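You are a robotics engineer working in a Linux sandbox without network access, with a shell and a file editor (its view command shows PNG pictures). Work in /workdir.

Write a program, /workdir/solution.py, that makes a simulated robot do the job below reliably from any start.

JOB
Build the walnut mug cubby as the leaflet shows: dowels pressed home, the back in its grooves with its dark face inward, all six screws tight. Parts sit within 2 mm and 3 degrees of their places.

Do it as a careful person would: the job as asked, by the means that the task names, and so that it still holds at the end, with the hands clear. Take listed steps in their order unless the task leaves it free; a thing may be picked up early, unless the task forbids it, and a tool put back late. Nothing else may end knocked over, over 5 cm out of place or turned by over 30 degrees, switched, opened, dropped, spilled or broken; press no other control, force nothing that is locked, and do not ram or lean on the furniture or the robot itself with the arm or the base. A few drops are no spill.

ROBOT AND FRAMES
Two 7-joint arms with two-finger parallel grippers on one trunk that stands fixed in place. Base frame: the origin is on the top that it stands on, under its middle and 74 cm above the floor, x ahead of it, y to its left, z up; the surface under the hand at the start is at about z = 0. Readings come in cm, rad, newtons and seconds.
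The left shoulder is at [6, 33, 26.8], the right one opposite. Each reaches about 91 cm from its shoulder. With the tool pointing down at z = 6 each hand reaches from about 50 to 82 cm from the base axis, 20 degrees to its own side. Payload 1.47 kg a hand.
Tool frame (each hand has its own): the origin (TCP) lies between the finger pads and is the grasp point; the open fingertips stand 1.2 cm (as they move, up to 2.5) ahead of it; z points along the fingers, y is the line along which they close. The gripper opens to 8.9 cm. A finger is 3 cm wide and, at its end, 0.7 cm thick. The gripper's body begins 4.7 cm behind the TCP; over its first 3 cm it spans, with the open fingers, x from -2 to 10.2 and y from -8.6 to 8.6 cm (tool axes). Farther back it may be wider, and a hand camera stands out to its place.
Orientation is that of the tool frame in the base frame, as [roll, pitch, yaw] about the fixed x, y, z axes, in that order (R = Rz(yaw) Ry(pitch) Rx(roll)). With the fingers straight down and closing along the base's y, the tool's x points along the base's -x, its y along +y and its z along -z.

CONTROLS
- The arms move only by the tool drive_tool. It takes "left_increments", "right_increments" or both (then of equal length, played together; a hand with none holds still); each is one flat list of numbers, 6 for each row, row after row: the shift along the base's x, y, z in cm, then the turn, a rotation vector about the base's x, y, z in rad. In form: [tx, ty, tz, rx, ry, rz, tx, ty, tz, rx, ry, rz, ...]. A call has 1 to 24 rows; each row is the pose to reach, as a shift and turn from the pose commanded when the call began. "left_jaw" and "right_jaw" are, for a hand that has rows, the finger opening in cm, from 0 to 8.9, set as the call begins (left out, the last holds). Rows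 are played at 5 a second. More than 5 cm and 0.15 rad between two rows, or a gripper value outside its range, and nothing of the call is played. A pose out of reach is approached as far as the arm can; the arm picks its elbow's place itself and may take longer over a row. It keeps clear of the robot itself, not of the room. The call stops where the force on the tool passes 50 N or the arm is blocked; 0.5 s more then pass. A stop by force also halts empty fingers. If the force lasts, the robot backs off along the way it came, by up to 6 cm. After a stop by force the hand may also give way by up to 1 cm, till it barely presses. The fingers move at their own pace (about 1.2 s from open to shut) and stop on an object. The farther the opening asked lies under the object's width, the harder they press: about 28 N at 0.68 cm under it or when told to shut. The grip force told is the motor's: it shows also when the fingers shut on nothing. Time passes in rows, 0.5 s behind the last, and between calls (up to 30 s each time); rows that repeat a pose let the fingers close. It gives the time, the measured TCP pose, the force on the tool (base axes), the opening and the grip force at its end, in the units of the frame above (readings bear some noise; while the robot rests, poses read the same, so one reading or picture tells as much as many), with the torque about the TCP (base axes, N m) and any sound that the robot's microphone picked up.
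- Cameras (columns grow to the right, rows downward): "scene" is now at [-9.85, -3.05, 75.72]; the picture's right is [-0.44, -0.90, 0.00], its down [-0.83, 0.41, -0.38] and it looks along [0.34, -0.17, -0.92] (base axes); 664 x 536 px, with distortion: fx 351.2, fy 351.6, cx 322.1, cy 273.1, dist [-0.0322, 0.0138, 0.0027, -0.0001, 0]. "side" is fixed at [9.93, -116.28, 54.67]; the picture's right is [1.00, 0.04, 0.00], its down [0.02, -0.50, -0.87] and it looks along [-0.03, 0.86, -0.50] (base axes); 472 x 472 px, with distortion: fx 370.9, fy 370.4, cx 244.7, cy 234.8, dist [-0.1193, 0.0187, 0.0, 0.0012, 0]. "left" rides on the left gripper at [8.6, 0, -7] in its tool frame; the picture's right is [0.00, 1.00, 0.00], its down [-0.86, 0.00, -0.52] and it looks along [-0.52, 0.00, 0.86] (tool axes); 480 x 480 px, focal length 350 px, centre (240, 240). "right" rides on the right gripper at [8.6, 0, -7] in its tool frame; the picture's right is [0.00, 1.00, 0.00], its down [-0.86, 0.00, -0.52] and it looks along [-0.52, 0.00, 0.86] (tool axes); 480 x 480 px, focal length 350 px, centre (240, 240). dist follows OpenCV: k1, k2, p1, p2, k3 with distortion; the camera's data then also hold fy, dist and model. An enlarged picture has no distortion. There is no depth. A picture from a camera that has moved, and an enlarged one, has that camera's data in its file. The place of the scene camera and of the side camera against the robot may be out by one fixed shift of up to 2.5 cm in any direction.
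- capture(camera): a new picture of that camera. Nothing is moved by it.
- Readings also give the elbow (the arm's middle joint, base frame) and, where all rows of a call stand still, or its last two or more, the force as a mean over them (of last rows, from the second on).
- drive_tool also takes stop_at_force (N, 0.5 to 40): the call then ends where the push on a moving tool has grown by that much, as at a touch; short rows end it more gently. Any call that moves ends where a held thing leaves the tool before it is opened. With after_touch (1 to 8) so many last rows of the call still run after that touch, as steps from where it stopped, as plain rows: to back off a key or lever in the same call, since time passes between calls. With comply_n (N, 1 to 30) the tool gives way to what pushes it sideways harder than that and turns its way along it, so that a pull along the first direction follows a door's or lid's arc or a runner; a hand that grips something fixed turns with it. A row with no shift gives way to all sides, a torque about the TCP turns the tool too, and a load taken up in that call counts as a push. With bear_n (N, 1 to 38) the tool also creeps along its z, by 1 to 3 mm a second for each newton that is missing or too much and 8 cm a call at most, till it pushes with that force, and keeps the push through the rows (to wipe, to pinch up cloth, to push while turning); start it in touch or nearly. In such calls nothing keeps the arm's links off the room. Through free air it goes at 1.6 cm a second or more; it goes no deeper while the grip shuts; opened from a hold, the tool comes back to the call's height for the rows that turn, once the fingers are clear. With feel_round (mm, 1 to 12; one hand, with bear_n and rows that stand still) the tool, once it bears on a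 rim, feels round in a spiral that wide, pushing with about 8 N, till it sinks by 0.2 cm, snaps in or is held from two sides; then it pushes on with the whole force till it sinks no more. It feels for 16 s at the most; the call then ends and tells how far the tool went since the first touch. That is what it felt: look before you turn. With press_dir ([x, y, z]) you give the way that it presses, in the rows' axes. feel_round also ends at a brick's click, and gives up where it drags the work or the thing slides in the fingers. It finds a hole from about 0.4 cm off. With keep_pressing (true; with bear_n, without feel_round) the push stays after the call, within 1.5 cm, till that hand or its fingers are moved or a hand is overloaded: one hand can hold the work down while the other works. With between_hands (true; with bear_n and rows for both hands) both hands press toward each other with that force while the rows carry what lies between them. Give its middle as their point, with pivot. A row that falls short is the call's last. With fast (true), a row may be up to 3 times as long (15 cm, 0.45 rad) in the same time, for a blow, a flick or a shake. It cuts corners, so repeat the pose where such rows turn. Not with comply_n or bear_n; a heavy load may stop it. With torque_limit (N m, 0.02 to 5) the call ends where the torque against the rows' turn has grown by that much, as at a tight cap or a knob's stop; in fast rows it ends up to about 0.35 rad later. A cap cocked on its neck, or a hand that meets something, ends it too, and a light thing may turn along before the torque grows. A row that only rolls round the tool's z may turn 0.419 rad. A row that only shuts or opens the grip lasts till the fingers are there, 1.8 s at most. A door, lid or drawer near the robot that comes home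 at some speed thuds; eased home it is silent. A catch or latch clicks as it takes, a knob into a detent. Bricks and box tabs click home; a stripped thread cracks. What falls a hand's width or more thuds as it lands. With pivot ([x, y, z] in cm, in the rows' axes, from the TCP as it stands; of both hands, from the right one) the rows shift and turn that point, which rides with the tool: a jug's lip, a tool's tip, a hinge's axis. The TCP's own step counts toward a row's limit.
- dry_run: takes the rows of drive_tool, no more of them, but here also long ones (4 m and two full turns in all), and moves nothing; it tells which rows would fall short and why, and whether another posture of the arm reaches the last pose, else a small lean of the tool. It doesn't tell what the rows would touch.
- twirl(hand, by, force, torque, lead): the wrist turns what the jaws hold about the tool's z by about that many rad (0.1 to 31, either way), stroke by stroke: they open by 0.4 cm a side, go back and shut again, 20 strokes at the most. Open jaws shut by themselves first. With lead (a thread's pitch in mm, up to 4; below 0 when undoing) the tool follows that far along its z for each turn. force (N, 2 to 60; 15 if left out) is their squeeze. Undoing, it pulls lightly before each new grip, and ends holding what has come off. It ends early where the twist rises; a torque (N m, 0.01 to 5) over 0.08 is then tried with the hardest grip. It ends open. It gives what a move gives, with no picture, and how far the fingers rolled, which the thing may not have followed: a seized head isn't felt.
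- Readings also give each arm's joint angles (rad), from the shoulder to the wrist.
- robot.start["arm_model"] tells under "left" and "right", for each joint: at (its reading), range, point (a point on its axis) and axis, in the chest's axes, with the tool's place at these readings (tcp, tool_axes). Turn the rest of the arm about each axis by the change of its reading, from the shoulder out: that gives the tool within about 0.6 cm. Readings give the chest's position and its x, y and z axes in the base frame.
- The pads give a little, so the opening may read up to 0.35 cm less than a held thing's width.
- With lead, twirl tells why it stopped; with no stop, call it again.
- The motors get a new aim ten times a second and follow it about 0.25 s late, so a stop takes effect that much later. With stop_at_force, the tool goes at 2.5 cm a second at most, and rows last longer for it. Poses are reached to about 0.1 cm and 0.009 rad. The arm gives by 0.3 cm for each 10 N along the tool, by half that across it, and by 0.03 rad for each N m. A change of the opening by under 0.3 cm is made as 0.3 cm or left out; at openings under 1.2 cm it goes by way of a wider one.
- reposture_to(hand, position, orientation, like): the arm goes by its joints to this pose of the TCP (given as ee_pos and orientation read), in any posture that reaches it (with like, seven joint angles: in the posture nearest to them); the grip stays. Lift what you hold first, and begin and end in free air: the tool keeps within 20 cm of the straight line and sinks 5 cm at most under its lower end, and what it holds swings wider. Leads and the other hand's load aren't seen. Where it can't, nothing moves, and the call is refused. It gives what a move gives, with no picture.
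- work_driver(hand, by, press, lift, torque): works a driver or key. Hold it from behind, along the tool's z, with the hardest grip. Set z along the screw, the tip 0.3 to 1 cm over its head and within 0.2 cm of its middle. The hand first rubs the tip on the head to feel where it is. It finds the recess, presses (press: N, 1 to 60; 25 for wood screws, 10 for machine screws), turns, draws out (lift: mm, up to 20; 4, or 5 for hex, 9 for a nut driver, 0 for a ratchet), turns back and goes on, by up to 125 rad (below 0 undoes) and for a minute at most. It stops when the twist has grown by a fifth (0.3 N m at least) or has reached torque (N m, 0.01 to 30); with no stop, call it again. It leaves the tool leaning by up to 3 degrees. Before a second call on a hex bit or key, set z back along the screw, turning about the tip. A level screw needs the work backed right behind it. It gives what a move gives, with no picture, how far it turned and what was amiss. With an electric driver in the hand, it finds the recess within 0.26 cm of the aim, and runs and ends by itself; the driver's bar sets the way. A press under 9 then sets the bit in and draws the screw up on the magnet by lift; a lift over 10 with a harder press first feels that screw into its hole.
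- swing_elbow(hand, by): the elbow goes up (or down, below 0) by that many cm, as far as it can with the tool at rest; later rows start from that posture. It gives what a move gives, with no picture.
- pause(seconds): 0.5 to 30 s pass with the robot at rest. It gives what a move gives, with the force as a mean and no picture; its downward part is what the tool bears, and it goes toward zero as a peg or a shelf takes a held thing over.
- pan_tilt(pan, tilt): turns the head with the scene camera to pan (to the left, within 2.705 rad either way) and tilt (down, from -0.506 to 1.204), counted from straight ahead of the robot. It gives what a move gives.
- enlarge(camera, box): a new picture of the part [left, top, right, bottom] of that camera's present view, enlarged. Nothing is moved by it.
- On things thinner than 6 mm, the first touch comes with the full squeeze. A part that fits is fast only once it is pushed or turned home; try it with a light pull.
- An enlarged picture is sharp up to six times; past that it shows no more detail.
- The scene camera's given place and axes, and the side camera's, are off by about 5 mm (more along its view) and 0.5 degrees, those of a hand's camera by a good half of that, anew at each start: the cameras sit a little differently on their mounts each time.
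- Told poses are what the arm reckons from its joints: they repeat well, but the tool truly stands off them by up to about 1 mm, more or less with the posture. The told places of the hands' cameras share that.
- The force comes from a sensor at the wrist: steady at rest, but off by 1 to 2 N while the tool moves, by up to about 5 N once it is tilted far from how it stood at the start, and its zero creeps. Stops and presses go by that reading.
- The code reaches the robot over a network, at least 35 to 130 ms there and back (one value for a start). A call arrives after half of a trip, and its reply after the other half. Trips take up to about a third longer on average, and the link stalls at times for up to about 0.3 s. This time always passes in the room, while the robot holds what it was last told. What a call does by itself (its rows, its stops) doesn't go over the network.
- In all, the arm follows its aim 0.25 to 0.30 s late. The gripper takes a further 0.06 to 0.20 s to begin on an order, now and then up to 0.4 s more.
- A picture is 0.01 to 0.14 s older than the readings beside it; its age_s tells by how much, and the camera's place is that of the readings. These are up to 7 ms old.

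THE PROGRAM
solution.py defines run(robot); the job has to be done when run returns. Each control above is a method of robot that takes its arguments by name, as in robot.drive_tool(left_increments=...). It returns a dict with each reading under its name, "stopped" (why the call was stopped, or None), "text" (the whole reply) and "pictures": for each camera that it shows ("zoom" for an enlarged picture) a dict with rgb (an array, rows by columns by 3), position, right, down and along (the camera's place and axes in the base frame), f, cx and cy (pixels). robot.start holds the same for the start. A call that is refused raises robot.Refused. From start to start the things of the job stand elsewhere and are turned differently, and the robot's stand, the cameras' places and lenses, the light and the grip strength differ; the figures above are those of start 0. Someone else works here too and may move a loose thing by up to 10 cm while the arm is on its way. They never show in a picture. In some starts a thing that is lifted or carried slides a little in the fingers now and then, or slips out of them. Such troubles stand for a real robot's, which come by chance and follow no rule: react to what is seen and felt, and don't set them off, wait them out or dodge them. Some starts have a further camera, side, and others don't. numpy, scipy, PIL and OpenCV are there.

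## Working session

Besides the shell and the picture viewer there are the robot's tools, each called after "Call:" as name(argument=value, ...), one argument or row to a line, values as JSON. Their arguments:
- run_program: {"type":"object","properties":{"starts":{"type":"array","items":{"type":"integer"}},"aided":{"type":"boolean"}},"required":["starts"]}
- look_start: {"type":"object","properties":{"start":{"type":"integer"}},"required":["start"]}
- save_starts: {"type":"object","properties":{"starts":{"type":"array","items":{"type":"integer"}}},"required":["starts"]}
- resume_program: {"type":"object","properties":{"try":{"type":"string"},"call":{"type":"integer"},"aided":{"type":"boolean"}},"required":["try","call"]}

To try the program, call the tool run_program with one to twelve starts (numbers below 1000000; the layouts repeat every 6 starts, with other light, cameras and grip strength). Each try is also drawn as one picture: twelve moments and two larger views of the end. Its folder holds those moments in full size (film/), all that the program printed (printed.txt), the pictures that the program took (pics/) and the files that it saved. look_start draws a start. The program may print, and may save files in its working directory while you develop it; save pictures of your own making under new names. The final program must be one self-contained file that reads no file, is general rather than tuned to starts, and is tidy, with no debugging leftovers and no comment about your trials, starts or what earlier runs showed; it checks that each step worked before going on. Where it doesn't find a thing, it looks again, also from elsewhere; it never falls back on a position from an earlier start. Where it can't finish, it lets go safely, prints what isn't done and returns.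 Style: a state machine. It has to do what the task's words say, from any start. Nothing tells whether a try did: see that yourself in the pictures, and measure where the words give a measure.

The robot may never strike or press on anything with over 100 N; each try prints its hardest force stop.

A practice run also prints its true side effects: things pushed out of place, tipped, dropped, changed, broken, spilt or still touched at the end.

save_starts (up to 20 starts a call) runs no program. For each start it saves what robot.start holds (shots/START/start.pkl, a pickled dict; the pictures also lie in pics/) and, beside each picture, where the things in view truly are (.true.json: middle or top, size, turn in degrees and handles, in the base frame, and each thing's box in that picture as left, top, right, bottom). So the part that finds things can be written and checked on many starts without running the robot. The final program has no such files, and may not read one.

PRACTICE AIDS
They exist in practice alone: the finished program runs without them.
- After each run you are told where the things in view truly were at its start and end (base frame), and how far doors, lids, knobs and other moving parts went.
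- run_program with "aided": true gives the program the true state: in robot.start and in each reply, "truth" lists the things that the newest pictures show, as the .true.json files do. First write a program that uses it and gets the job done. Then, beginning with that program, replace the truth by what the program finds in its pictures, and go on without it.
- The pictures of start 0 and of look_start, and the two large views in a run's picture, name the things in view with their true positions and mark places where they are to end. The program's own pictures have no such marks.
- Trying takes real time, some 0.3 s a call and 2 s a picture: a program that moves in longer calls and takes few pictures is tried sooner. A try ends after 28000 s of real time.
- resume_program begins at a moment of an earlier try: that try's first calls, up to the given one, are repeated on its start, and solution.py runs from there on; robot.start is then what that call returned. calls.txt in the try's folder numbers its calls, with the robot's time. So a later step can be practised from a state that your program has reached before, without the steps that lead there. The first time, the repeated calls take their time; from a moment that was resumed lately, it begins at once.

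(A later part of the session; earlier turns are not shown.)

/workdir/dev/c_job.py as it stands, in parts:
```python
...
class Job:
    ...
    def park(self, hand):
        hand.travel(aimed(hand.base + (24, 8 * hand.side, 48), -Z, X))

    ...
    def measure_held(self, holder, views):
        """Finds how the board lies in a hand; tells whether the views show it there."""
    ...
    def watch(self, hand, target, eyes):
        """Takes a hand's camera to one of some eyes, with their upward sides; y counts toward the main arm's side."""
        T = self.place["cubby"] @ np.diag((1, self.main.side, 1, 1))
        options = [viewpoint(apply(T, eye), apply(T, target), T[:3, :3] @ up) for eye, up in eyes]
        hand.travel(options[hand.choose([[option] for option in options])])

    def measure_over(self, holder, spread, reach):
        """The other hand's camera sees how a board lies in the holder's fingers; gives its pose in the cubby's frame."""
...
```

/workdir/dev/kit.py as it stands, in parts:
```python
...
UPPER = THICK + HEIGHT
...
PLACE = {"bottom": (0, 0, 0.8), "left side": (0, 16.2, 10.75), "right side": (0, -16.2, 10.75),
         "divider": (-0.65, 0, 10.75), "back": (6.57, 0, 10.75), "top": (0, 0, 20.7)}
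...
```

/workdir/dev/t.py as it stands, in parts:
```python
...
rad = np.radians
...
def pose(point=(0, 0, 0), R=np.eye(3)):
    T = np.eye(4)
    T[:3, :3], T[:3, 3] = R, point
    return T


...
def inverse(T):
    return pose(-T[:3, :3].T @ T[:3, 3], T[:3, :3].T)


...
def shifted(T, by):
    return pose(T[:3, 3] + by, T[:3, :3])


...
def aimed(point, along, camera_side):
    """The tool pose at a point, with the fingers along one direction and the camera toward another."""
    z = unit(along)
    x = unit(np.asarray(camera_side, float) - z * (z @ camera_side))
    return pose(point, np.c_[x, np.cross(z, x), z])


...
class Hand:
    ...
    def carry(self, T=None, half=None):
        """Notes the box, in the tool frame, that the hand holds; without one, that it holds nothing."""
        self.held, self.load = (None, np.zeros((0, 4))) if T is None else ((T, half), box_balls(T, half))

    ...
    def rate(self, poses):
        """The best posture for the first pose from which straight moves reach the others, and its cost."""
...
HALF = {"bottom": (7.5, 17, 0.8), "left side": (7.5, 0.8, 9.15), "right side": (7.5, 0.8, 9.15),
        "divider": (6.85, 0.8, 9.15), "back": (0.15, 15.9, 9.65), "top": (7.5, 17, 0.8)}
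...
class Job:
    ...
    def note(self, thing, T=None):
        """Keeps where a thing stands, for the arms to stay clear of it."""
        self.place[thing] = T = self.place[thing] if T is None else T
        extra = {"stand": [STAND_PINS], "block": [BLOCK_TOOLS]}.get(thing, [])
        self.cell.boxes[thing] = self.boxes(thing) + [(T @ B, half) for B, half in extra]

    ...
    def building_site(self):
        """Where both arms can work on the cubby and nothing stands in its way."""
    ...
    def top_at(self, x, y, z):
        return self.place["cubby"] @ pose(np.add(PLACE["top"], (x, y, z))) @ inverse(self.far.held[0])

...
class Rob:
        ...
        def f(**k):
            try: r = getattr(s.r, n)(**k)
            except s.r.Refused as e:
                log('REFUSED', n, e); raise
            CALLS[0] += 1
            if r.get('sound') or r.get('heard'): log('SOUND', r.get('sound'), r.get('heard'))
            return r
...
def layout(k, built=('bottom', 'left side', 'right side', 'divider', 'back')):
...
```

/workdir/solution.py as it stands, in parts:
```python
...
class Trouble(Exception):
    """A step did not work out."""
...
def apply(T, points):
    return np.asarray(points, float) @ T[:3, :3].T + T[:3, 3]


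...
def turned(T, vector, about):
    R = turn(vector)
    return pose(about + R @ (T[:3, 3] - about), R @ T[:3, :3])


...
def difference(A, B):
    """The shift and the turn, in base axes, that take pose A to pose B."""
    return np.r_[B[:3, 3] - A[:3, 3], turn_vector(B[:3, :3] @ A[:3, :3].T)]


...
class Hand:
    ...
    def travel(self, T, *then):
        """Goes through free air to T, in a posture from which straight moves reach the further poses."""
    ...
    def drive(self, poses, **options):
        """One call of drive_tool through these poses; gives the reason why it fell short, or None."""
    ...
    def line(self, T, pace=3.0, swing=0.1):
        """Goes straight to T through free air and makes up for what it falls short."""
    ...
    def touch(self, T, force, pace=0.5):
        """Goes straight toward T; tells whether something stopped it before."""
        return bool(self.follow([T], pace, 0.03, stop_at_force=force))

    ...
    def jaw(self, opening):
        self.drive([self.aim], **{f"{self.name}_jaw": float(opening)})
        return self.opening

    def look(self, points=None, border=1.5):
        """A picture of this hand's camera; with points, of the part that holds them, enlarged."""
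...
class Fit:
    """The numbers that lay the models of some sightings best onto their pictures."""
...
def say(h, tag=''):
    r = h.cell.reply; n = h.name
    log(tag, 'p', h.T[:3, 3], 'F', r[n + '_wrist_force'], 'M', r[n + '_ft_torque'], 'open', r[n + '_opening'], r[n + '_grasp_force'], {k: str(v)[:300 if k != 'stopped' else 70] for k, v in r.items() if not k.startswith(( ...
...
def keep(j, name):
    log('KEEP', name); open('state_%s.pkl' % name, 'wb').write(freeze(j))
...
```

```bash
cd /workdir/dev; sed -n 260,500p c_job.py
```

```text
                break
        hand.line(shifted(home, 3.5 * Z), 1.0)
        return abs(height + 0.2) < 0.32

    def press_dowel(self, hole):
        if not self.press_home((*self.dowel_at[:2, 3], DOWEL_HOME), self.main.aim[:3, :3], 34):
            raise Trouble("the dowel isn't home")

    # boards in the hands

    def locate_in_rack(self, part, view):
        """The pose of one board in the rack, where it has some play."""
        T = self.place["rack"] @ pose((0, SLOT[part], 2))
        inside = inverse(pose((0, SLOT[part], 2))) @ in_rack(part)
        others = [(self.place["rack"] @ B, half) for B, half in RACK_BASE + [(in_rack(p), HALF[p]) for p in self.racked if p != part]]
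        sighting = Sighting(view, lambda n: T @ moved(np.eye(4), n[:6]) @ inside, [(np.eye(4), HALF[part])], others + self.boxes("cubby"))
        fit = Fit([sighting], (0.5, 0.15, 0.05, 0.015, 0.002, 0.015), 1.0)
        log("in rack", part, fit.numbers, fit.support, fit.share(0.1), fit.doubt)
        return sighting.place(fit.numbers)

    def fetch_board(self, part):
        hand = self.main
        self.find("rack")
        hand.jaw(2 * min(HALF[part]) + 1.6)
        grip = RACK_GRIP[part]
        self.approach(hand, "rack", [in_rack(part) @ grip], 12)
        grip = self.locate_in_rack(part, hand.look()) @ grip
        hand.line(shifted(grip, 5 * Z))
        hand.touch(grip, 6)
        say(hand, "at board")
        hand.jaw(0)
        short = apply(inverse(hand.T), grip[:3, 3]) * (1, 0, 1)
        log("short", short)
        hand.carry(pose(short) @ inverse(RACK_GRIP[part]), HALF[part])
        self.racked.remove(part)
        self.note("rack")
        hand.line(shifted(hand.aim, 5 * Z), 1.0)
        say(hand, "lifted")
        hand.line(shifted(hand.aim, 18 * Z), 2.0)

    def measure_held(self, holder, views):
        """Finds how the board lies in a hand; tells whether the views show it there."""
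        T, half = holder.held
        hiders, tool = self.boxes(*(thing for thing in self.place if thing != "leaflet")), holder.tool_in(views[0])
        sightings = [Sighting(view, lambda n: tool @ moved(np.eye(4), n[:6]) @ T, [(np.eye(4), half)], hiders) for view in views]
        fit = Fit(sightings, (0.4, 0.15, 0.4, 0.015, 0.08, 0.008), 2.0)
        share = fit.share(0.08)
        log("held", holder.name, fit.numbers, "share", share, fit.support, "doubt", fit.doubt)
        if share > 0.6:
            holder.carry(moved(np.eye(4), fit.numbers) @ T, half)
        return share > 0.6

    def meeting(self, x, y, heading):
        """A board's pose in the air between the arms, lying flat with its z toward the main arm's side."""
        side = self.main.side
        along, across = (np.array([np.cos(a), side * np.sin(a), 0]) for a in (rad(heading), rad(heading + 90)))
        return pose((x, y * side, 42), np.c_[across, np.cross(along, across), along])

    def hand_over(self, giver, meetings, grip):
        taker, back = giver.other, pose((0, 0, -8))
        holds = [T @ inverse(giver.held[0]) for T in meetings]
        hold = holds[giver.choose([[T, T @ back] for T in holds])]
        giver.travel(hold, hold @ back)
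        board, half = giver.T @ giver.held[0], giver.held[1]
        taker.jaw(4.5)
        taker.travel(shifted(board @ grip @ back, 7 * Z), board @ grip @ back, board @ grip)
        self.measure_held(giver, [taker.look()])
        board = giver.T @ giver.held[0]
        taker.line(board @ grip @ back)
        self.measure_held(giver, [taker.look()])
        board = giver.T @ giver.held[0]
        taker.line(board @ grip @ pose((0, 0, -5)))
        taker.touch(board @ grip, 6)
        taker.jaw(0)
        say(taker, "took"); say(giver, "giver")
        giver.jaw(4.5)
        taker.carry(inverse(taker.T) @ board, half)
        giver.carry()
        giver.line(giver.aim @ back)

    def aim_upright(self, part):
        """Holds a side or the divider beside its place, where the camera sees both; gives the tool's pose at home."""
        hand, seat = self.main, pose(PLACE[part])
        aside = shifted(seat, (2.2, 4.0 * (np.sign(seat[1, 3]) or hand.side), 0))
        self.approach(hand, "cubby", [aside @ inverse(hand.held[0])], 3.5)
        foot = apply(hand.T @ hand.held[0], np.array(HALF[part]) * (1, 0, -1))
        if not self.measure_held(hand, [hand.look(), hand.look(foot, 4)]):
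            raise Trouble(f"the {part} isn't seen in the hand")
        return self.place["cubby"] @ seat @ inverse(hand.held[0])

    def set_upright(self, part):
        """Sets a side or the divider on its dowels, and lets go only once it is stuck on them."""
        hand, home = self.main, self.aim_upright(part)
        axes = self.place["cubby"][:3, :2]
        for offset in ((0, 0), (0.12, 0), (-0.12, 0), (0, 0.12), (0, -0.12)):
            T = shifted(home, axes @ offset)
            hand.line(shifted(T, 3.0 * Z))
            hand.line(shifted(T, 2.3 * Z))
            hand.touch(T, 9, 0.12)
            log("first touch", offset, hand.T[:3, 3] - home[:3, 3])
            if hand.T[2, 3] - home[2, 3] < 1.72:
                break
        else:
            hand.line(shifted(home, 4 * Z))
            raise Trouble(f"the {part} doesn't go onto its dowels")
        hand.touch(shifted(hand.aim, -1.6 * Z), 18, 0.15)
        log("second touch", hand.T[:3, 3] - home[:3, 3])
        hand.jaw(4)
        hand.carry()
        hand.line(shifted(hand.aim, 4 * Z))
        self.built.append(part)
        self.note("cubby")

    def press_upright(self, part):
        T = self.place["cubby"]
        spot = apply(T, (0, PLACE[part][1], UPPER))
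        if not self.press_home(spot, aimed(spot, -Z, T[:3, 0])[:3, :3], 36, 0.6 * T[:3, 0]):
            raise Trouble(f"the {part} isn't home")

    # the back

    def watch(self, hand, target, eyes):
        """Takes a hand's camera to one of some eyes, with their upward sides; y counts toward the main arm's side."""
        T = self.place["cubby"] @ np.diag((1, self.main.side, 1, 1))
        options = [viewpoint(apply(T, eye), apply(T, target), T[:3, :3] @ up) for eye, up in eyes]
        hand.travel(options[hand.choose([[option] for option in options])])

    def measure_over(self, holder, spread, reach):
        """The other hand's camera sees how a board lies in the holder's fingers; gives its pose in the cubby's frame."""
        T, tool, (B, half), view = self.place["cubby"], holder.T, holder.held, holder.other.look()
        gripper = [(tool @ pose((0, 0, -3)), (1.7, 2.3, 5.7)), (tool @ pose((0, 0, -12)), (6, 6, 8))]
        mount = np.repeat((0.3, 0.006), 3) * (1 if holder is self.main else 0.1)

        def camera(n):
            return view.T @ moved(np.eye(4), n[9:15])

        board = Sighting(view, lambda n: tool @ moved(np.eye(4), n[:6]) @ B, [(np.eye(4), half)],
                         self.boxes("cubby", "rack") + gripper, camera=camera)
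        cubby = Sighting(view, lambda n: T @ flat(*n[6:9]), self.shapes("cubby"), self.boxes("rack") + self.loads() + gripper,
                         camera=camera)
        fit = Fit([board, cubby], (*spread, 0.2, 0.2, 0.006, *mount), reach)
        relative = inverse(cubby.place(fit.numbers)) @ board.place(fit.numbers)
        log("over", fit.numbers[:9], fit.supports, cubby.expected, relative, fit.doubt[:9])
        if fit.supports[0] < 0.5 or (fit.supports[1] < 0.5 and cubby.expected > 20):
            raise Trouble("the board isn't seen over the cubby")
        holder.carry(moved(np.eye(4), fit.numbers[:6]) @ B, half)
        self.note("cubby", cubby.place(fit.numbers))
        return relative

    def measure_back(self, reach=0.8):
        """How deep the back's left and right corner lie in their grooves."""
        _, y, z = HALF["back"]
        return UPPER - apply(self.measure_over(self.main, (0.5, 0.03, 1, 0.003, 0.08, 0.003), reach), [(0, y, -z), (0, -y, -z)])[:, 2]

    def back_at(self, lead, x, y, z, tilt):
        """The tool's pose with the back's leading corner this far from its groove's mouth, and the other one higher."""
        corner = pose((PLACE["back"][0] + x, lead * (HALF["back"][1] + y), UPPER + z), turn(-lead * tilt * X))
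        return self.place["cubby"] @ corner @ pose((0, -lead * HALF["back"][1], HALF["back"][2])) @ inverse(self.main.held[0])

    def start_back(self):
        """Works the back's lower corners into the grooves, one after the other."""
        hand, sway = self.main, 0.33 * self.place["cubby"][:3, 0]
        hand.travel(self.back_at(1, 0, 0, 3, 0), self.back_at(1, 0, 0, -14, 0))
        self.watch(self.far, (6.5, 0, 22), [((-14, -8, 44), -X), ((-12, -8, 40), -X)])
        for k, x in enumerate((0, 0, 0, 0.1, -0.1, 0.1, -0.1, 0, 0.2, -0.2)):
            lead = (1, -1)[k // 2 % 2]
            self.measure_back(3.0)
            hand.line(self.back_at(lead, x, -0.25, 1.0, 0.03))
            self.measure_back()
            hand.line(self.back_at(lead, x, -0.25, 0.3, 0.03))
            hand.wiggle(self.back_at(lead, x, -0.25, -0.6, 0.035), sway)
            if self.measure_back()[(1 - lead) // 2] > 0.3:
                hand.follow([self.back_at(lead, x, 0.25, -0.6, 0.03)], 0.15)
                for z, tilt in ((-0.75, 0.024), (-0.85, 0.016), (-1.0, 0.009)):
                    hand.wiggle(self.back_at(lead, x, 0.25, z, tilt), sway)
                if self.measure_back(1.5).min() > 0.25:
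                    return
            hand.line(shifted(hand.aim, 2.5 * Z), 0.5)
        raise Trouble("the back doesn't find its grooves")

    def lower_back(self):
        """Leads the back down its grooves as far as the fingers clear the divider, and lets it slide home."""
        hand = self.main
        self.park(self.far)
        low = self.back_at(1, 0, 0, -14, 0)
        low = shifted(low, (UPPER + TIP + 0.2 - low[2, 3]) * Z)
        for goal in (self.back_at(1, 0, 0, -3, 0), self.back_at(1, 0, 0, -8, 0), low):
            hand.touch(goal, 12)
            say(hand, "lowering")
        if hand.T[2, 3] > low[2, 3] + 3:
            raise Trouble("the back sticks in its grooves")
        hand.jaw(1.2)
        say(hand, "let go")
        hand.carry()
        hand.line(shifted(hand.aim, 5 * Z))
        self.built.append("back")
        self.note("cubby")

    def height_at(self, point, force, start=1.0):
        """How far above a point of the cubby the shut fingertips meet something, pushing with this force."""
        hand, T = self.main, self.place["cubby"]
        home = aimed(apply(T, point), -Z, T[:3, 0]) @ pose((0, 0, -TIP))
        hand.jaw(0)
        hand.travel(shifted(home, (start + 3) * Z), home)
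        hand.line(shifted(home, start * Z))
        hand.touch(shifted(home, -0.8 * Z), force, 0.2)
        height = hand.T[2, 3] - home[2, 3]
        say(hand, "height %.2f" % height)
        hand.line(shifted(home, (start + 3) * Z))
        return height

    # the top

    def pass_top(self):
        side = self.main.side
        grip = aimed((-6.9, -8 * side, 0), (np.cos(rad(55)), side * np.sin(rad(55)), 0), -X)
        self.hand_over(self.main, [flat(38, 0, rad(55) * side, 44), flat(36, 8 * side, rad(60) * side, 44)], grip)

    def top_at(self, x, y, z):
        return self.place["cubby"] @ pose(np.add(PLACE["top"], (x, y, z))) @ inverse(self.far.held[0])

    def lay_top(self):
        hand, side, back = self.far, self.main.side, pose((0, 0, -4))
        spread = (0.5, 0.1, 0.5, 0.03, 0.05, 0.02)
        self.park(self.main)
        hand.travel(self.top_at(0, -5 * side, 4), self.top_at(0, 0, 2), self.top_at(0, 0, 0), self.top_at(0, 0, 0) @ back)
        self.watch(self.main, (0, 1, UPPER), [((4, 4, 54), X), ((4, 4, 54), Y)])
        self.measure_over(hand, spread, 1.5)
        for z in (2.0, 1.0):
            hand.line(self.top_at(-0.5, 0, z))
            self.measure_over(hand, spread, 0.5)
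        keep(self, 'tophover')
        hand.touch(self.top_at(-0.5, 0, 0.05), 9, 0.15); say(hand, 'down')
        self.measure_over(hand, spread, 0.5)
        start = hand.aim
        for x in (0.3, 0.6, 0.9, 0.5):
            hand.follow([shifted(start, x * self.place["cubby"][:3, 0])], 0.1); say(hand, 'slid')
            self.measure_over(hand, spread, 0.5)
```

```bash
cd /workdir/dev; cat xp.py hop.sh hop.py mk.sh last.sh lastv.py off.py t.sh up.txt model.py | cut -c1-220; cat e21.py
```

```text
import pickle, time, os, traceback
from PIL import Image
np.set_printoptions(precision=3, suppress=True, linewidth=200)
CALLS = [0]; LOG = []; JOB = [None]
class Rob:
    def __init__(s, r): s.r = r; s.start = dict(r.start); s.start.setdefault('arm_model', MODEL); s.Refused = r.Refused
    def __getattr__(s, n):
        def f(**k):
            try: r = getattr(s.r, n)(**k)
            except s.r.Refused as e:
                log('REFUSED', n, e); raise
            CALLS[0] += 1
            if r.get('sound') or r.get('heard'): log('SOUND', r.get('sound'), r.get('heard'))
            return r
        return f
def fmt(v):
    if isinstance(v, np.ndarray) and v.shape == (4, 4):
        if abs(v[2, 2] - 1) < 1e-9: return '(%.2f %.2f %.2f | %.2f)' % (*v[:3, 3], np.degrees(yaw_of(v)))
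        return '(%.2f %.2f %.2f | %.2f %.2f %.2f)' % (*v[:3, 3], *np.degrees(turn_vector(v[:3, :3])))
    if isinstance(v, (float, np.floating)): return '%.3g' % v
    if isinstance(v, (list, tuple)) and v and isinstance(v[0], (float, np.floating)): return str(np.array(v))
    return str(v)
def log(*a):
    line = '[%d %.0f] ' % (CALLS[0], JOB[0].cell.reply.get('clock', 0) if JOB[0] else 0) + ' '.join(fmt(v) for v in a)
    with open('log.txt', 'a') as f: f.write(line + '\n')
def say(h, tag=''):
    r = h.cell.reply; n = h.name
    log(tag, 'p', h.T[:3, 3], 'F', r[n + '_wrist_force'], 'M', r[n + '_ft_torque'], 'open', r[n + '_opening'], r[n + '_grasp_force'], {k: str(v)[:300 if k != 'stopped' else 70] for k, v in r.items() if not k.startswith((
def shot(c, cam, name, at=None, size=None):
    r = c.call('capture', camera=cam); p = r['pictures'][cam]
    if at is not None:
        v = np.array(at) - p['position']; d = v @ p['along']
        u, w = p['cx'] + p['f'] * (v @ p['right']) / d, p['cy'] + p['f'] * (v @ p['down']) / d; s = size * p['f'] / d / 2
        H, W = p['rgb'].shape[:2]; s = min(s, min(H, W) / 2 - 1); u = np.clip(u, s, W - s); w = np.clip(w, s, H - s)
        r = c.call('enlarge', camera=cam, box=[int(u - s), int(w - s), int(u + s), int(w + s)]); p = r['pictures']['zoom']
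    Image.fromarray(p['rgb']).save(name + '.png')
    return r
def tr(r, name, near=None, d=3):
    for t in r.get('truth', []):
        if name in t['name'] and (near is None or np.linalg.norm(np.array(t['centre']) - near) < d): log('   truth', t['name'], t['centre'], t.get('yaw'), t.get('tilt'), t.get('foot_top_z'))
_look = Hand.look
def _lk(s, *a, **k):
    v = _look(s, *a, **k); os.makedirs('v', exist_ok=True); v.call = CALLS[0]
    pickle.dump(((v.picture, s.camera_error, s.table_colour, s.opening), freeze(JOB[0])), open('v/%04d.pkl' % CALLS[0], 'wb')); return v
Hand.look = _lk
_sweep = Hand.sweep
def _sw(s, goal):
    r = _sweep(s, goal)
    if not r: log('sweep', s.name, r, 'want', goal.round(2), 'got', s.q.round(2), s.cell.reply.get('stopped'))
    return r
Hand.sweep = _sw
def freeze(j):
    d = {k: v for k, v in j.__dict__.items() if k not in ('cell', 'main', 'far')}
    return pickle.dumps(dict(job=d, main=j.main.name, boxes=j.cell.boxes, calls=CALLS[0], reply={k: v for k, v in j.cell.reply.items() if k != 'pictures'},
        hands=[{k: v for k, v in h.__dict__.items() if k not in ('cell', 'arm')} for h in j.cell.hands]))
def thaw(j, blob):
    d = pickle.loads(blob); j.__dict__.update(d['job']); j.cell.boxes = d['boxes']; CALLS[0] = d['calls']
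    for h, v in zip(j.cell.hands, d['hands']): h.__dict__.update(v)
    j.main, j.far = j.cell.hands if d['main'] == 'left' else j.cell.hands[::-1]
    return d
def keep(j, name):
    log('KEEP', name); open('state_%s.pkl' % name, 'wb').write(freeze(j))
def begin(robot, state=None):
    j = JOB[0] = Job(Rob(robot))
    if state:
        blob = open('/workdir/runs/' + state, 'rb').read()
        thaw(j, pickle.loads(blob)[1] if '/v/' in state else blob)
    return j
_travel = Hand.travel
ABSOLUTE = [True]
def _tv(s, T, *then):
    _travel(s, T, *then)
    if ABSOLUTE[0]:
        try: s.cell.call('reposture_to', hand=s.name, position=floats(T[:3, 3]), orientation=to_angles(T), like=floats(s.q)); s.aim = T
        except s.cell.robot.Refused: pass
Hand.travel = _tv
#!/bin/bash
# usage: hop.sh STATEFILE NAME 'python statements'   -> builds solution.py
cd /workdir/dev
{ echo; echo "def run(robot):"; echo "    j = begin(robot, $1); c = j.cell; h = j.main; f = j.far"; echo "$3" | sed 's/^/    /'; echo "    keep(j, '$2')"; } > hop.py
./mk.sh hop.py

def run(robot):
    j = begin(robot, '041_start5/state_a.pkl'); c = j.cell; h = j.main; f = j.far
    j.lay_top()
    keep(j, 'a')
#!/bin/bash
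cd /workdir/dev; cat a_core.py kit.py b_vision.py c_job.py model.py xp.py "$@" > /workdir/solution.py
#!/bin/bash
cd /workdir/runs; d=$(ls -d [0-9]*|tail -1); echo $d; grep -v '^\[[0-9 ]*\]    press' $d/log.txt | cut -c1-${2:-220} | tail -${1:-40}; tail -5 $d/printed.txt | cut -c1-300
R=sorted(glob.glob('/workdir/runs/[0-9]*'))[-1].split('/')[-1][:3]
n=int(sys.argv[1]) if len(sys.argv)>1 else 6
cols=int(sys.argv[2]) if len(sys.argv)>2 else 3
print(R, ls(R)); show([big(lv(R,c)[0],1) for c in ls(R)[-n:]],cols,min(1,3/cols))

import glob, sys
class Fake:
    class Refused(Exception): pass
    def __init__(s, n=1): s.start = pickle.load(open(f'/workdir/shots/{n}/start.pkl', 'rb'))
def log(*a): print(' '.join(fmt(v) for v in a))
def lv(run, call):
    run = glob.glob(f'/workdir/runs/{run}*')[0]
    a, blob = pickle.load(open(f'{run}/v/{call:04d}.pkl', 'rb')); j = JOB[0] = Job(Fake()); j.cell.reply = thaw(j, blob)['reply']
    return View(*a), j
def ls(run): return [int(f[-8:-4]) for f in sorted(glob.glob(glob.glob(f'/workdir/runs/{run}*')[0] + '/v/*.pkl'))]
def big(v, S=2): return cv2.resize(np.asarray(v.picture['rgb']), None, fx=S, fy=S, interpolation=cv2.INTER_CUBIC)
def draw(sightings, numbers, S=2):
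    ims = {}
    for s in sightings:
        im = ims.setdefault(id(s.view), big(s.view, S))
        ok = np.abs(s.misfit(numbers)) < np.maximum(.05, .8 * s.scale)
        for p, o in zip(s.view.pixels(s.in_camera(numbers, s.points)), ok):
            cv2.circle(im, tuple(int(v) for v in p * S), 1, (0, 255, 0) if o else (255, 0, 0), -1)
    return list(ims.values())
def wire(im, v, boxes, S=2, col=(0, 255, 255)):
    for T, half in boxes:
        P = v.project(corners(T, half)) * S
        for i in range(8):
            for b in (1, 2, 4):
                if not i & b: cv2.line(im, tuple(int(x * 8 - 4) for x in P[i]), tuple(int(x * 8 - 4) for x in P[i | b]), col, 1, cv2.LINE_AA, 3)
    return im
def show(ims, cols=2, scale=1.0):
    H = max(i.shape[0] for i in ims); W = max(i.shape[1] for i in ims)
    m = np.zeros((H * ((len(ims) + cols - 1) // cols), W * cols, 3), 'u1')
    for k, i in enumerate(ims):
        if i.ndim == 2: i = np.dstack([np.clip(i * 255., 0, 255).astype('u1')] * 3)
        m[k // cols * H:k // cols * H + i.shape[0], k % cols * W:k % cols * W + i.shape[1]] = i
    Image.fromarray(cv2.resize(m, None, fx=scale, fy=scale, interpolation=cv2.INTER_AREA)).save('/workdir/pics/m.png')
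LAY = {0: dict(rack=(27,12.8,8.4), block=(31,-70,0), stand=(5.8,-69,-29), leaflet=(50.6,-36.3,7)),
 1: dict(rack=(27.3,68.3,5), block=(31,-10,0), stand=(10,-8,10), leaflet=(58.1,22.5,-9)),
 2: dict(rack=(20,67,10), block=(31,-15,0), stand=(12,-15,0), leaflet=(51.7,23.5,9)),
 3: dict(rack=(28.4,66.5,9), block=(31,-10,0), stand=(12.1,.2,23), leaflet=(48.5,24.2,9)),
 4: dict(rack=(22.5,65.6,8), block=(31,-10,0), stand=(11.2,-6,-14), leaflet=(55,23,0)),
 5: dict(rack=(25.6,68.7,17), block=(31,-10,0), stand=(14.2,-10.1,8), leaflet=(54.7,22.4,-16))}
def put(h, T=None, q=None):
    if q is None: q = h.rate([T])[0]
    T = h.arm.forward(q); r = h.cell.reply; n = h.name
    r[n + '_ee_pos'] = list(T[:3, 3]); r[n + '_orientation'] = to_angles(T); r[n + '_joint angles'] = list(q); h.aim = T
def layout(k, built=('bottom', 'left side', 'right side', 'divider', 'back')):
    j = JOB[0] = Job(Fake(k)); j.cell.reply = dict(j.cell.reply); L = LAY[k]
    j.main, j.far = j.cell.hands[::-1] if k == 0 else j.cell.hands
    j.built = list(built); j.racked = [p for p in SLOT if p not in built]
    for t, (x, y, a) in L.items(): j.note(t, flat(x, y, rad(a)))
    j.note('driver', j.place['block'] @ pose((0, -4.2, 0)))
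    j.note('cubby', j.building_site())
    for h in j.cell.hands:
        j.cell.reply[h.name + '_opening'] = 3.0
        q = h.arm.postures(aimed(h.base + (24, 8 * h.side, 48), -Z, X)); put(h, q=q[np.argmin(np.abs(q[:, 2]) + .1 * np.abs(q[:, 6]))])
    return j
#!/bin/bash
cd /workdir/dev; cat a_core.py kit.py b_vision.py c_job.py model.py xp.py off.py "${1:-t2.py}" > t.py; shift; python3 t.py "$@"
j.fetch_board(part)
j.hand_over(j.main, [j.meeting(43, 0, 75), j.meeting(43, -8, 60)], FOOT_GRIP)
j.hand_over(j.far, [j.meeting(43, 0, 90), j.meeting(43, -8, 90)], HEAD_GRIP)
j.park(j.far)
j.set_upright(part); j.press_upright(part); j.find('cubby')
MODEL = {'left': {'at': [-0.91647, -0.41783, 0.25761, 2.1197, 0.10437, 1.42733, 2.44346], 'range': [[-3.05433, 3.05433], [-2.02458, 2.05949], [-3.05433, 3.05433], [-0.05236, 3.15905], [-3.05433, 3.05433], [-1.65806, 3.10
def run(robot):
    j = begin(robot, '037_start5/state_hover.pkl'); c = j.cell; h = j.main; f = j.far
    def at(x, y, z, tilt, s=1):
        return j.place['cubby'] @ pose((6.565 + x, s * (15.9 + y), UPPER + z), turn(-s * tilt * X)) @ pose((0, -s * 15.9, 9.65)) @ inverse(h.held[0])
    ax = j.place['cubby'][:3, 0]
    def wig(A, B, n, amp):
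        st = difference(A, B)
        return [shifted(moved(A, st * (k + 1) / n), amp * np.sin((k + 1) * np.pi / 3) * ax) for k in range(n)]
    j.measure_back(3)
    for amp, x in ((0, 0), (0, 0), (0, 0), (.25, 0), (.25, 0), (.25, .12), (.25, -.12), (.15, 0), (.15, .12), (.15, -.12)):
        log('--- amp', amp, x)
        h.line(at(x, -.25, 1.0, .03)); j.measure_back()
        h.line(at(x, -.25, 0.3, .03))
        h.drive(wig(h.aim, at(x, -.25, -.6, .035), 24, amp)); M = h.reading('ft_torque')
        e = j.measure_back()
        if e[0, 2] < UPPER - .3:
            h.follow([at(x, .25, -.6, .03)], .15)
            h.drive(wig(h.aim, at(x, .25, -.8, .02), 24, amp))
            h.drive(wig(h.aim, at(x, .25, -1.0, .008), 24, amp)); M2 = h.reading('ft_torque')
            e = j.measure_back(1.5); log('   M', M, M2, h.force, 'IN' if e[:, 2].max() < UPPER - .25 else 'second blocked')
        else: log('   first blocked', M)
        h.line(shifted(h.aim, 2.5 * Z), .5)
    keep(j, 'a')
```

```bash
cd /workdir/runs; ls 042_start5 042_start5/film; cut -c1-260 042_start5/log.txt | tail -22
```

```text
042_start5:
calls.txt
film
film.png
log.txt
pics
printed.txt
solution.py
state_a.pkl
state_tophover.pkl
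v

042_start5/film:
00_1186s.png
01_1186s.png
02_1186s.png
03_1256s.png
04_1256s.png
05_1256s.png
06_1256s.png
07_1256s.png
08_1256s.png
09_1297s.png
10_1297s.png
11_1297s.png
[785 1276] over [ 0.183 -0.029 -0.43   0.008 -0.01   0.004 -0.021  0.014  0.   ] [1.    0.871] 70 (-0.35 -5.33 24.43 | -1.10 0.81 -0.47) [0.063 0.091 0.082 0.011 0.002 0.018 0.066 0.044 0.003]
[789 1279] over [ 0.011  0.042 -0.014  0.013 -0.    -0.004 -0.084  0.014  0.002] [0.942 1.   ] 18 (-0.42 -0.02 22.72 | -0.51 0.42 -0.10) [0.053 0.063 0.052 0.006 0.001 0.005 0.047 0.185 0.001]
[794 1282] over [ 0.025  0.027 -0.006 -0.001  0.001  0.002 -0.149 -0.029  0.   ] [0.917 0.593] 27 (-0.43 0.11 21.72 | 0.12 -0.01 -0.13) [0.053 0.064 0.053 0.007 0.001 0.006 0.054 0.172 0.002]
[794 1282] KEEP tophover
[795 1285] down p [20.63 16.59 20.65] F [-0.1  1.3  3.3] M [-0.34 -0.66 -0.44] open 1.58 27.9 {}
[797 1286] over [-0.044  0.024  0.018 -0.005  0.    -0.005  0.032 -0.084  0.001] [0.905 0.553] 47 (-0.58 0.15 21.09 | 0.30 -1.93 -0.24) [0.055 0.066 0.056 0.008 0.002 0.006 0.052 0.084 0.002]
[798 1288] slid p [20.79 16.63 20.68] F [-2.6  0.3  4.5] M [-0.34 -0.61 -0.45] open 1.58 28.2 {}
[800 1289] over [ 0.012  0.003 -0.021  0.001 -0.    -0.002 -0.212 -0.004 -0.003] [0.901 0.947] 19 (-0.23 0.18 21.11 | 0.28 -1.88 -0.09) [0.055 0.066 0.056 0.007 0.001 0.006 0.047 0.187 0.002]
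[801 1291] slid p [21.03 16.67 20.69] F [-2.4  1.7  4. ] M [-0.35 -0.6  -0.15] open 1.58 27.3 {}
[803 1292] over [ 0.003 -0.001  0.012  0.001  0.001 -0.     0.     0.     0.   ] [0.88 0.  ] 0 (0.00 0.25 21.11 | 0.23 -1.86 0.03) [0.054 0.065 0.053 0.007 0.001 0.006 0.2   0.2   0.006]
[804 1293] slid p [21.12 16.66 20.7 ] F [-5.2  1.6  4.3] M [-0.38 -0.55 -0.3 ] open 1.58 27.7 {}
[806 1294] over [ 0.004 -0.001  0.024  0.001 -0.001 -0.001  0.     0.     0.   ] [0.918 0.   ] 0 (0.10 0.27 21.11 | 0.13 -1.87 0.07) [0.053 0.065 0.053 0.007 0.001 0.006 0.2   0.2   0.006]
[807 1296] slid p [21.13 16.65 20.7 ] F [0.  2.3 4. ] M [-0.47 -0.36  0.09] open 1.58 28.1 {}
[809 1297] over [-0.013 -0.011 -0.022 -0.002  0.001  0.002  0.     0.     0.   ] [0.88 0.  ] 0 (0.11 0.23 21.12 | 0.28 -1.87 0.03) [0.054 0.065 0.052 0.007 0.001 0.005 0.2   0.2   0.006]
[809 1297] KEEP a
```

View /workdir/runs/042_start5/film.png

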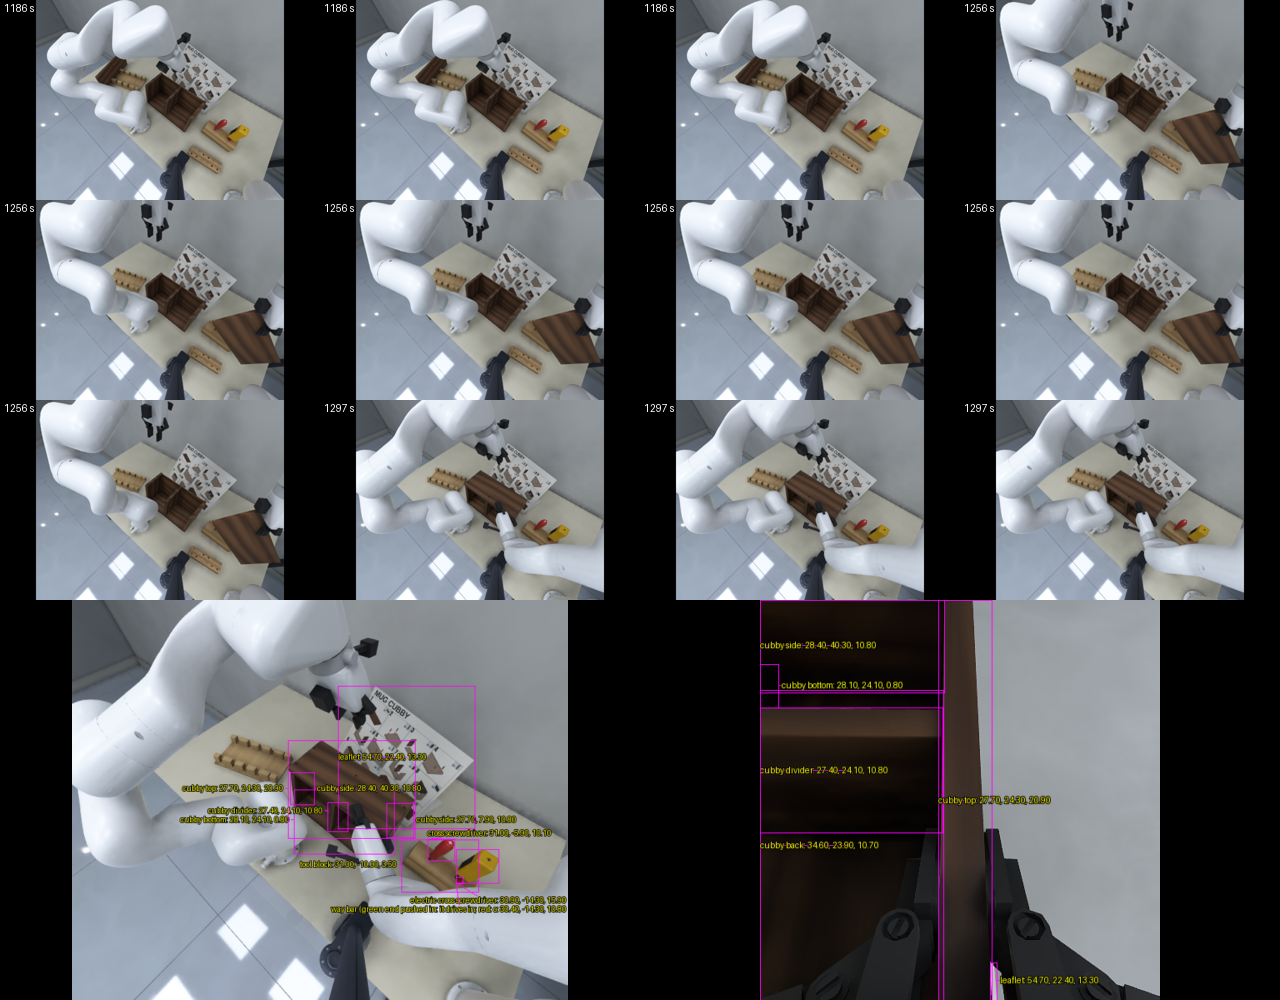

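```bash
cd /workdir/dev; cat > t2.py <<'EOF'
for k in (0,1,3,5):
    j = layout(k); j.racked=[]; j.note('rack'); f=j.far; side=j.main.side
    for dx,dy in ((0,0),(-.8,0.8),(.8,-.8),(-.8,-.8),(.8,.8)):
        j.note('cubby', shifted(j.building_site(), (dx,dy,0)))
        row=[]
        for b in (48,52,55):
            for y in (-8,-9,-9.5):
                grip = aimed((-7.1, y * side, 0), (np.cos(rad(b)), side * np.sin(rad(b)), 0), -X)
                f.carry(inverse(grip), HALF['top']); j.cell.reply[f.name+'_opening']=1.6
                q,c=f.rate([j.top_at(0, -5 * side, 4), j.top_at(0, 0, 2), j.top_at(0, 0, 0), j.top_at(0, 0, 0) @ pose((0,0,-4))])
                row.append(c)
        print(k, j.place['cubby'][:2,3], np.array(row))
EOF
time ./t.sh t2.py
```

```text
0 [ 26. -25.] [  inf   inf   inf   inf 1.659 1.538 1.494 1.344 1.216]
0 [ 25.2 -24.2] [  inf   inf   inf   inf   inf 1.583 1.551 1.341 1.213]
0 [ 26.8 -25.8] [  inf   inf   inf 2.763 1.448 1.373 1.496 1.347 1.219]
0 [ 25.2 -25.8] [  inf   inf   inf   inf   inf   inf   inf 1.65  1.536]
0 [ 26.8 -24.2] [  inf   inf 2.709 1.401 1.267 1.156 1.497 1.347 1.219]
1 [28.5 24. ] [1.387 1.161 1.106 1.386 1.273 1.162 1.503 1.354 1.226]
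1 [27.7 24.8] [  inf 1.55  1.469 1.383 1.27  1.159 1.5   1.351 1.222]
1 [29.3 23.2] [1.232 1.164 1.109 1.389 1.276 1.166 1.557 1.525 1.459]
1 [27.7 23.2] [1.495 1.264 1.124 1.383 1.27  1.159 1.5   1.351 1.223]
1 [29.3 24.8] [1.443 1.164 1.109 1.388 1.276 1.165 1.505 1.378 1.306]
3 [25.5 22. ] [  inf 1.545 1.331 1.375 1.261 1.149 1.492 1.342 1.213]
3 [24.7 22.8] [  inf   inf   inf   inf 1.404 1.196 1.489 1.339 1.21 ]
3 [26.3 21.2] [1.441 1.152 1.096 1.377 1.264 1.152 1.495 1.345 1.216]
3 [24.7 21.2] [  inf 1.346 1.261 1.371 1.257 1.145 1.488 1.338 1.209]
3 [26.3 22.8] [  inf 1.631 1.45  1.378 1.265 1.153 1.495 1.345 1.217]
5 [27.5 25. ] [  inf 1.66  1.584 1.382 1.269 1.158 1.499 1.35  1.221]
5 [26.7 25.8] [  inf   inf   inf   inf 1.495 1.418 1.496 1.347 1.218]
5 [28.3 24.2] [1.513 1.221 1.125 1.385 1.272 1.161 1.502 1.353 1.225]
5 [26.7 24.2] [  inf   inf   inf 1.445 1.266 1.155 1.496 1.347 1.218]
5 [28.3 25.8] [  inf 2.761 1.527 1.385 1.272 1.161 1.501 1.352 1.224]
real	0m15.776s
user	0m15.359s
sys	0m0.398s
```

```bash
cd /workdir/dev; python3 - <<'EOF'
s=open('c_job.py').read()
s=s.replace("def measure_over(self, holder, spread, reach):","def measure_over(self, holder, spread, reach, cubby_spread=(0.2, 0.2, 0.006)):")
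s=s.replace("fit = Fit([board, cubby], (*spread, 0.2, 0.2, 0.006, *mount), reach)","fit = Fit([board, cubby], (*spread, *cubby_spread, *mount), reach)")
s=s.replace("if fit.supports[0] < 0.5 or (fit.supports[1] < 0.5 and cubby.expected > 20):","if fit.supports[0] < 0.5 or (fit.supports[1] < 0.5 and cubby.expected > 20 and cubby_spread[0] > 0.01):")
s=s.replace("aimed((-6.9, -8 * side, 0)","aimed((-7.1, -9.3 * side, 0)")
i=s.index("    def lay_top(self):")
s=s[:i]+'''    def measure_top(self):
        """How far the held top is off its place; the cubby is taken as known, as the top hides it."""
        return difference(pose(PLACE["top"]), self.measure_over(self.far, TOP_SPREAD, 0.5, (1e-4,) * 3))

    def lay_top(self):
        """Lays the top on the back's edge and slides it on until its groove drops over that."""
        hand, side, back = self.far, self.main.side, pose((0, 0, -4))
        self.park(self.main)
        hand.travel(self.top_at(-3, -6 * side, 4), self.top_at(0, 0, 2), self.top_at(0, 0, 0), self.top_at(0, 0, 0) @ back)
        self.watch(self.main, (0, 1, UPPER), [((4, 4, 54), X), ((4, 4, 54), Y)])
        self.measure_over(hand, TOP_SPREAD, 1.5)
        for z in (2.0, 1.0):
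            hand.line(self.top_at(-0.45, 0, z))
            self.measure_top()
        keep(self, 'tophover')
        axes = self.place["cubby"][:3, :3]
        hand.touch(self.top_at(-0.45, 0, 0.05), 9, 0.15); say(hand, 'down')
        for goal, twist in ((0.3, 0), (-0.4, 0.006), (0.4, 0), (-0.4, -0.012), (0.5, 0)):
            off = self.measure_top()
            if off[2] < 0.15 and abs(off[4]) < 0.015:
                break
            T = turned(hand.aim, twist * Z, apply(self.place["cubby"], PLACE["top"]))
            hand.touch(shifted(T, axes @ (goal - off[0], -off[1], 0)), 6, 0.1); say(hand, 'slid')
        else:
            raise Trouble("the top's groove doesn't go over the back")
        for _ in range(4):
            if abs(off[1]) < 0.05:
                break
            hand.drive([shifted(hand.aim, axes @ (0, -off[1], 0))] * 3); say(hand, 'across')
            off = self.measure_top()
        hand.jaw(3.2); say(hand, 'open')
        hand.carry()
        self.built.append("top")
        self.note("cubby")
        hand.line(hand.aim @ back, 0.8); say(hand, 'out')
        self.main.look()
        self.park(hand)
'''
open('c_job.py','w').write(s)
s=open('kit.py').read()
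s+="TOP_SPREAD = (0.5, 0.1, 0.5, 0.03, 0.05, 0.02)\n"
open('kit.py','w').write(s)
EOF
grep -n "" /workdir/runs/041_start5/log.txt | cut -c1-200 | tail -20; cat /workdir/runs/041_start5/solution.py | tail -8
```

```text
1:[740 1195] track rack [ 0.154 -0.19   0.102] share 0.761 [0.69] doubt [0.031 0.014 0.001]
2:[745 1200] track rack [-0.031 -0.047 -0.172] share 0.884 [0.684] doubt [0.011 0.009 0.001]
3:[747 1201] in rack top [-0.131 -0.004 -0.002  0.001 -0.    -0.001] 1 1 [0.086 0.121 0.049 0.009 0.002 0.001]
4:[749 1205] at board p [22.31 79.29 14.48] F [ 0.9  0.8 -0.9] M [-0.13  0.14 -0.01] open 3.2 0.1 {}
5:[750 1207] short [-0.01   0.    -0.018]
6:[751 1208] lifted p [22.27 79.22 19.49] F [ 1.   0.5 -5.9] M [-0.08  0.16 -0.01] open 1.58 28.1 {}
7:[763 1232] held left [ 0.181  0.049 -0.299  0.007  0.011 -0.004] share 0.908 0.908 doubt [0.314 0.06  0.186 0.004 0.008 0.004]
8:[766 1234] held left [-0.345  0.002 -0.176 -0.    -0.004  0.004] share 1 1 doubt [0.173 0.12  0.262 0.009 0.014 0.001]
9:[769 1240] took p [40.94 -9.8  43.91] F [2.3 5.2 0.3] M [-0.08 -0.06  0.58] open 1.58 27.9 {}
10:[769 1240] giver p [41.56  5.02 43.94] F [ 0.2  0.5 -6. ] M [ 0.03 -0.04  0.  ] open 1.58 28 {}
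11:[771 1242]  p [40.91 -9.78 43.82] F [ 2.3  5.6 -0.1] M [-0.5  -0.16  0.62] open 1.58 28.2 {}
12:[771 1242] KEEP a
        try: s.cell.call('reposture_to', hand=s.name, position=floats(T[:3, 3]), orientation=to_angles(T), like=floats(s.q)); s.aim = T
        except s.cell.robot.Refused: pass
Hand.travel = _tv

def run(robot):
    j = begin(robot, '040_start5/state_a.pkl'); c = j.cell; h = j.main; f = j.far
    j.fetch_board('top'); j.pass_top(); say(f)
    keep(j, 'a')
```

```bash
cd /workdir/dev; python3 - <<'EOF'
s=open('c_job.py').read()
old=s[s.index("        self.measure_held(giver, [taker.look()])\n        board = giver.T @ giver.held[0]\n        taker.line(board @ grip @ back)"):s.index("        taker.line(board @ grip @ pose((0, 0, -5)))")]
new='''        views = [taker.look()]
        self.measure_held(giver, views)
        taker.line(giver.T @ giver.held[0] @ grip @ back)
        self.measure_held(giver, views + [taker.look()])
        board = giver.T @ giver.held[0]
'''
s=s.replace(old,new)
open('c_job.py','w').write(s)
EOF
./hop.sh "'040_start5/state_a.pkl'" a "j.fetch_board('top'); j.pass_top(); say(f); keep(j,'held'); j.lay_top()
for p in ((6,10,21.5),(6,-10,21.5),(-6,0,21.5)): j.height_at(p, 5)
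for eye,up in (((20,0,50),X),((22,10,45),X),((0,0,52),X),((0,25,48),Y)):
    j.watch(h,(0,0,15),[(eye,up),(eye,-up)]); h.look()"
```

```text
(no output)
```

Call:
resume_program(
  try="040_start5",
  call=735,
)

```text
start 5: the program crashed; ended at 1302 s after 72 calls; force stops 0; side effects: mug cubby top is still touched; picture: runs/043_start5/film.png
truly, at the start (base frame, cm): cubby bottom middle [21.4, 25.7, 0.8], turned -96.0 degrees; cubby side middle [24.2, 73.5, 8.3], turned 17.0 degrees; cubby side middle [27.4, 63.0, 8.3], turned 17.0 degrees; cubby divider middle [25.8, 68.2, 7.7], turned 17.0 degrees; cubby back middle [28.9, 57.9, 10.5], turned 17.0 degrees; cubby top middle [22.5, 79.3, 8.3], turned 17.0 degrees; wooden dowel middle [11.6, -2.9, 3.0], turned -82.0 degrees; wooden dowel middle [12.0, -5.9, 3.0], turned -82.0 degrees; wooden dowel middle [13.3, -14.8, 3.0], turned -82.0 degrees; wooden dowel middle [13.8, -17.8, 3.0], turned -82.0 degrees; wooden dowel middle [15.4, -8.4, 3.0], turned -82.0 degrees; wooden dowel middle [15.9, -11.4, 3.0], turned -82.0 degrees; cross screwdriver middle [31.0, -5.9, 10.1], turned -90.0 degrees; electric cross screwdriver middle [30.9, -14.3, 15.9], turned -90.0 degrees; way bar (green end pushed in: it drives in; red: o middle [30.4, -14.3, 10.8], slid to 0.5 (shut -0.5, open 0.5); board holder middle [25.6, 68.7, 2.0], turned -73.0 degrees
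truly, at the end (base frame, cm): cubby bottom middle [27.9, 24.0, 0.8], turned -92.0 degrees; cubby side middle [28.4, 40.2, 10.8], turned 27.0 degrees; cubby side middle [27.5, 7.8, 10.8], turned 26.0 degrees; cubby divider middle [27.3, 24.0, 10.8], turned -5.0 degrees; cubby back middle [34.5, 23.8, 10.7], turned -92.0 degrees; cubby top middle [28.0, 24.2, 20.7], turned -91.0 degrees; cross screwdriver middle [31.0, -5.9, 10.1], turned -90.0 degrees; electric cross screwdriver middle [30.9, -14.3, 15.9], turned -90.0 degrees; tool block middle [31.0, -10.0, 3.5], turned -90.0 degrees; way bar (green end pushed in: it drives in; red: o middle [30.4, -14.3, 10.8], slid to 0.5 (shut -0.5, open 0.5); screw stand middle [14.1, -10.1, 1.6], turned -82.0 degrees; electric cross screwdriver shaft middle [31.0, -14.3, 5.5], turned to -0.0 degrees (shut 0.0, open 360.0); leaflet middle [54.7, 22.4, 13.3], turned -106.0 degrees
truly, parts that move: way bar (green end pushed in: it drives in; red: o slides from -5 (shut) to 5 (open) mm: 5 at the start, 5 to 5 on the way, 5 at the end; electric cross screwdriver shaft turns from 0 (shut) to 360 (open) degrees: -0 at the start, -0 to -0 on the way, -0 at the end
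Traceback (most recent call last):
  File "solution.py", line 1463, in run
    j.fetch_board('top'); j.pass_top(); say(f); keep(j,'held'); j.lay_top()
                                                                ~~~~~~~~~^^
  File "solution.py", line 1369, in lay_top
    raise Trouble("the top's groove doesn't go over the back")
<run_path>.Trouble: the top's groove doesn't go over the back
```

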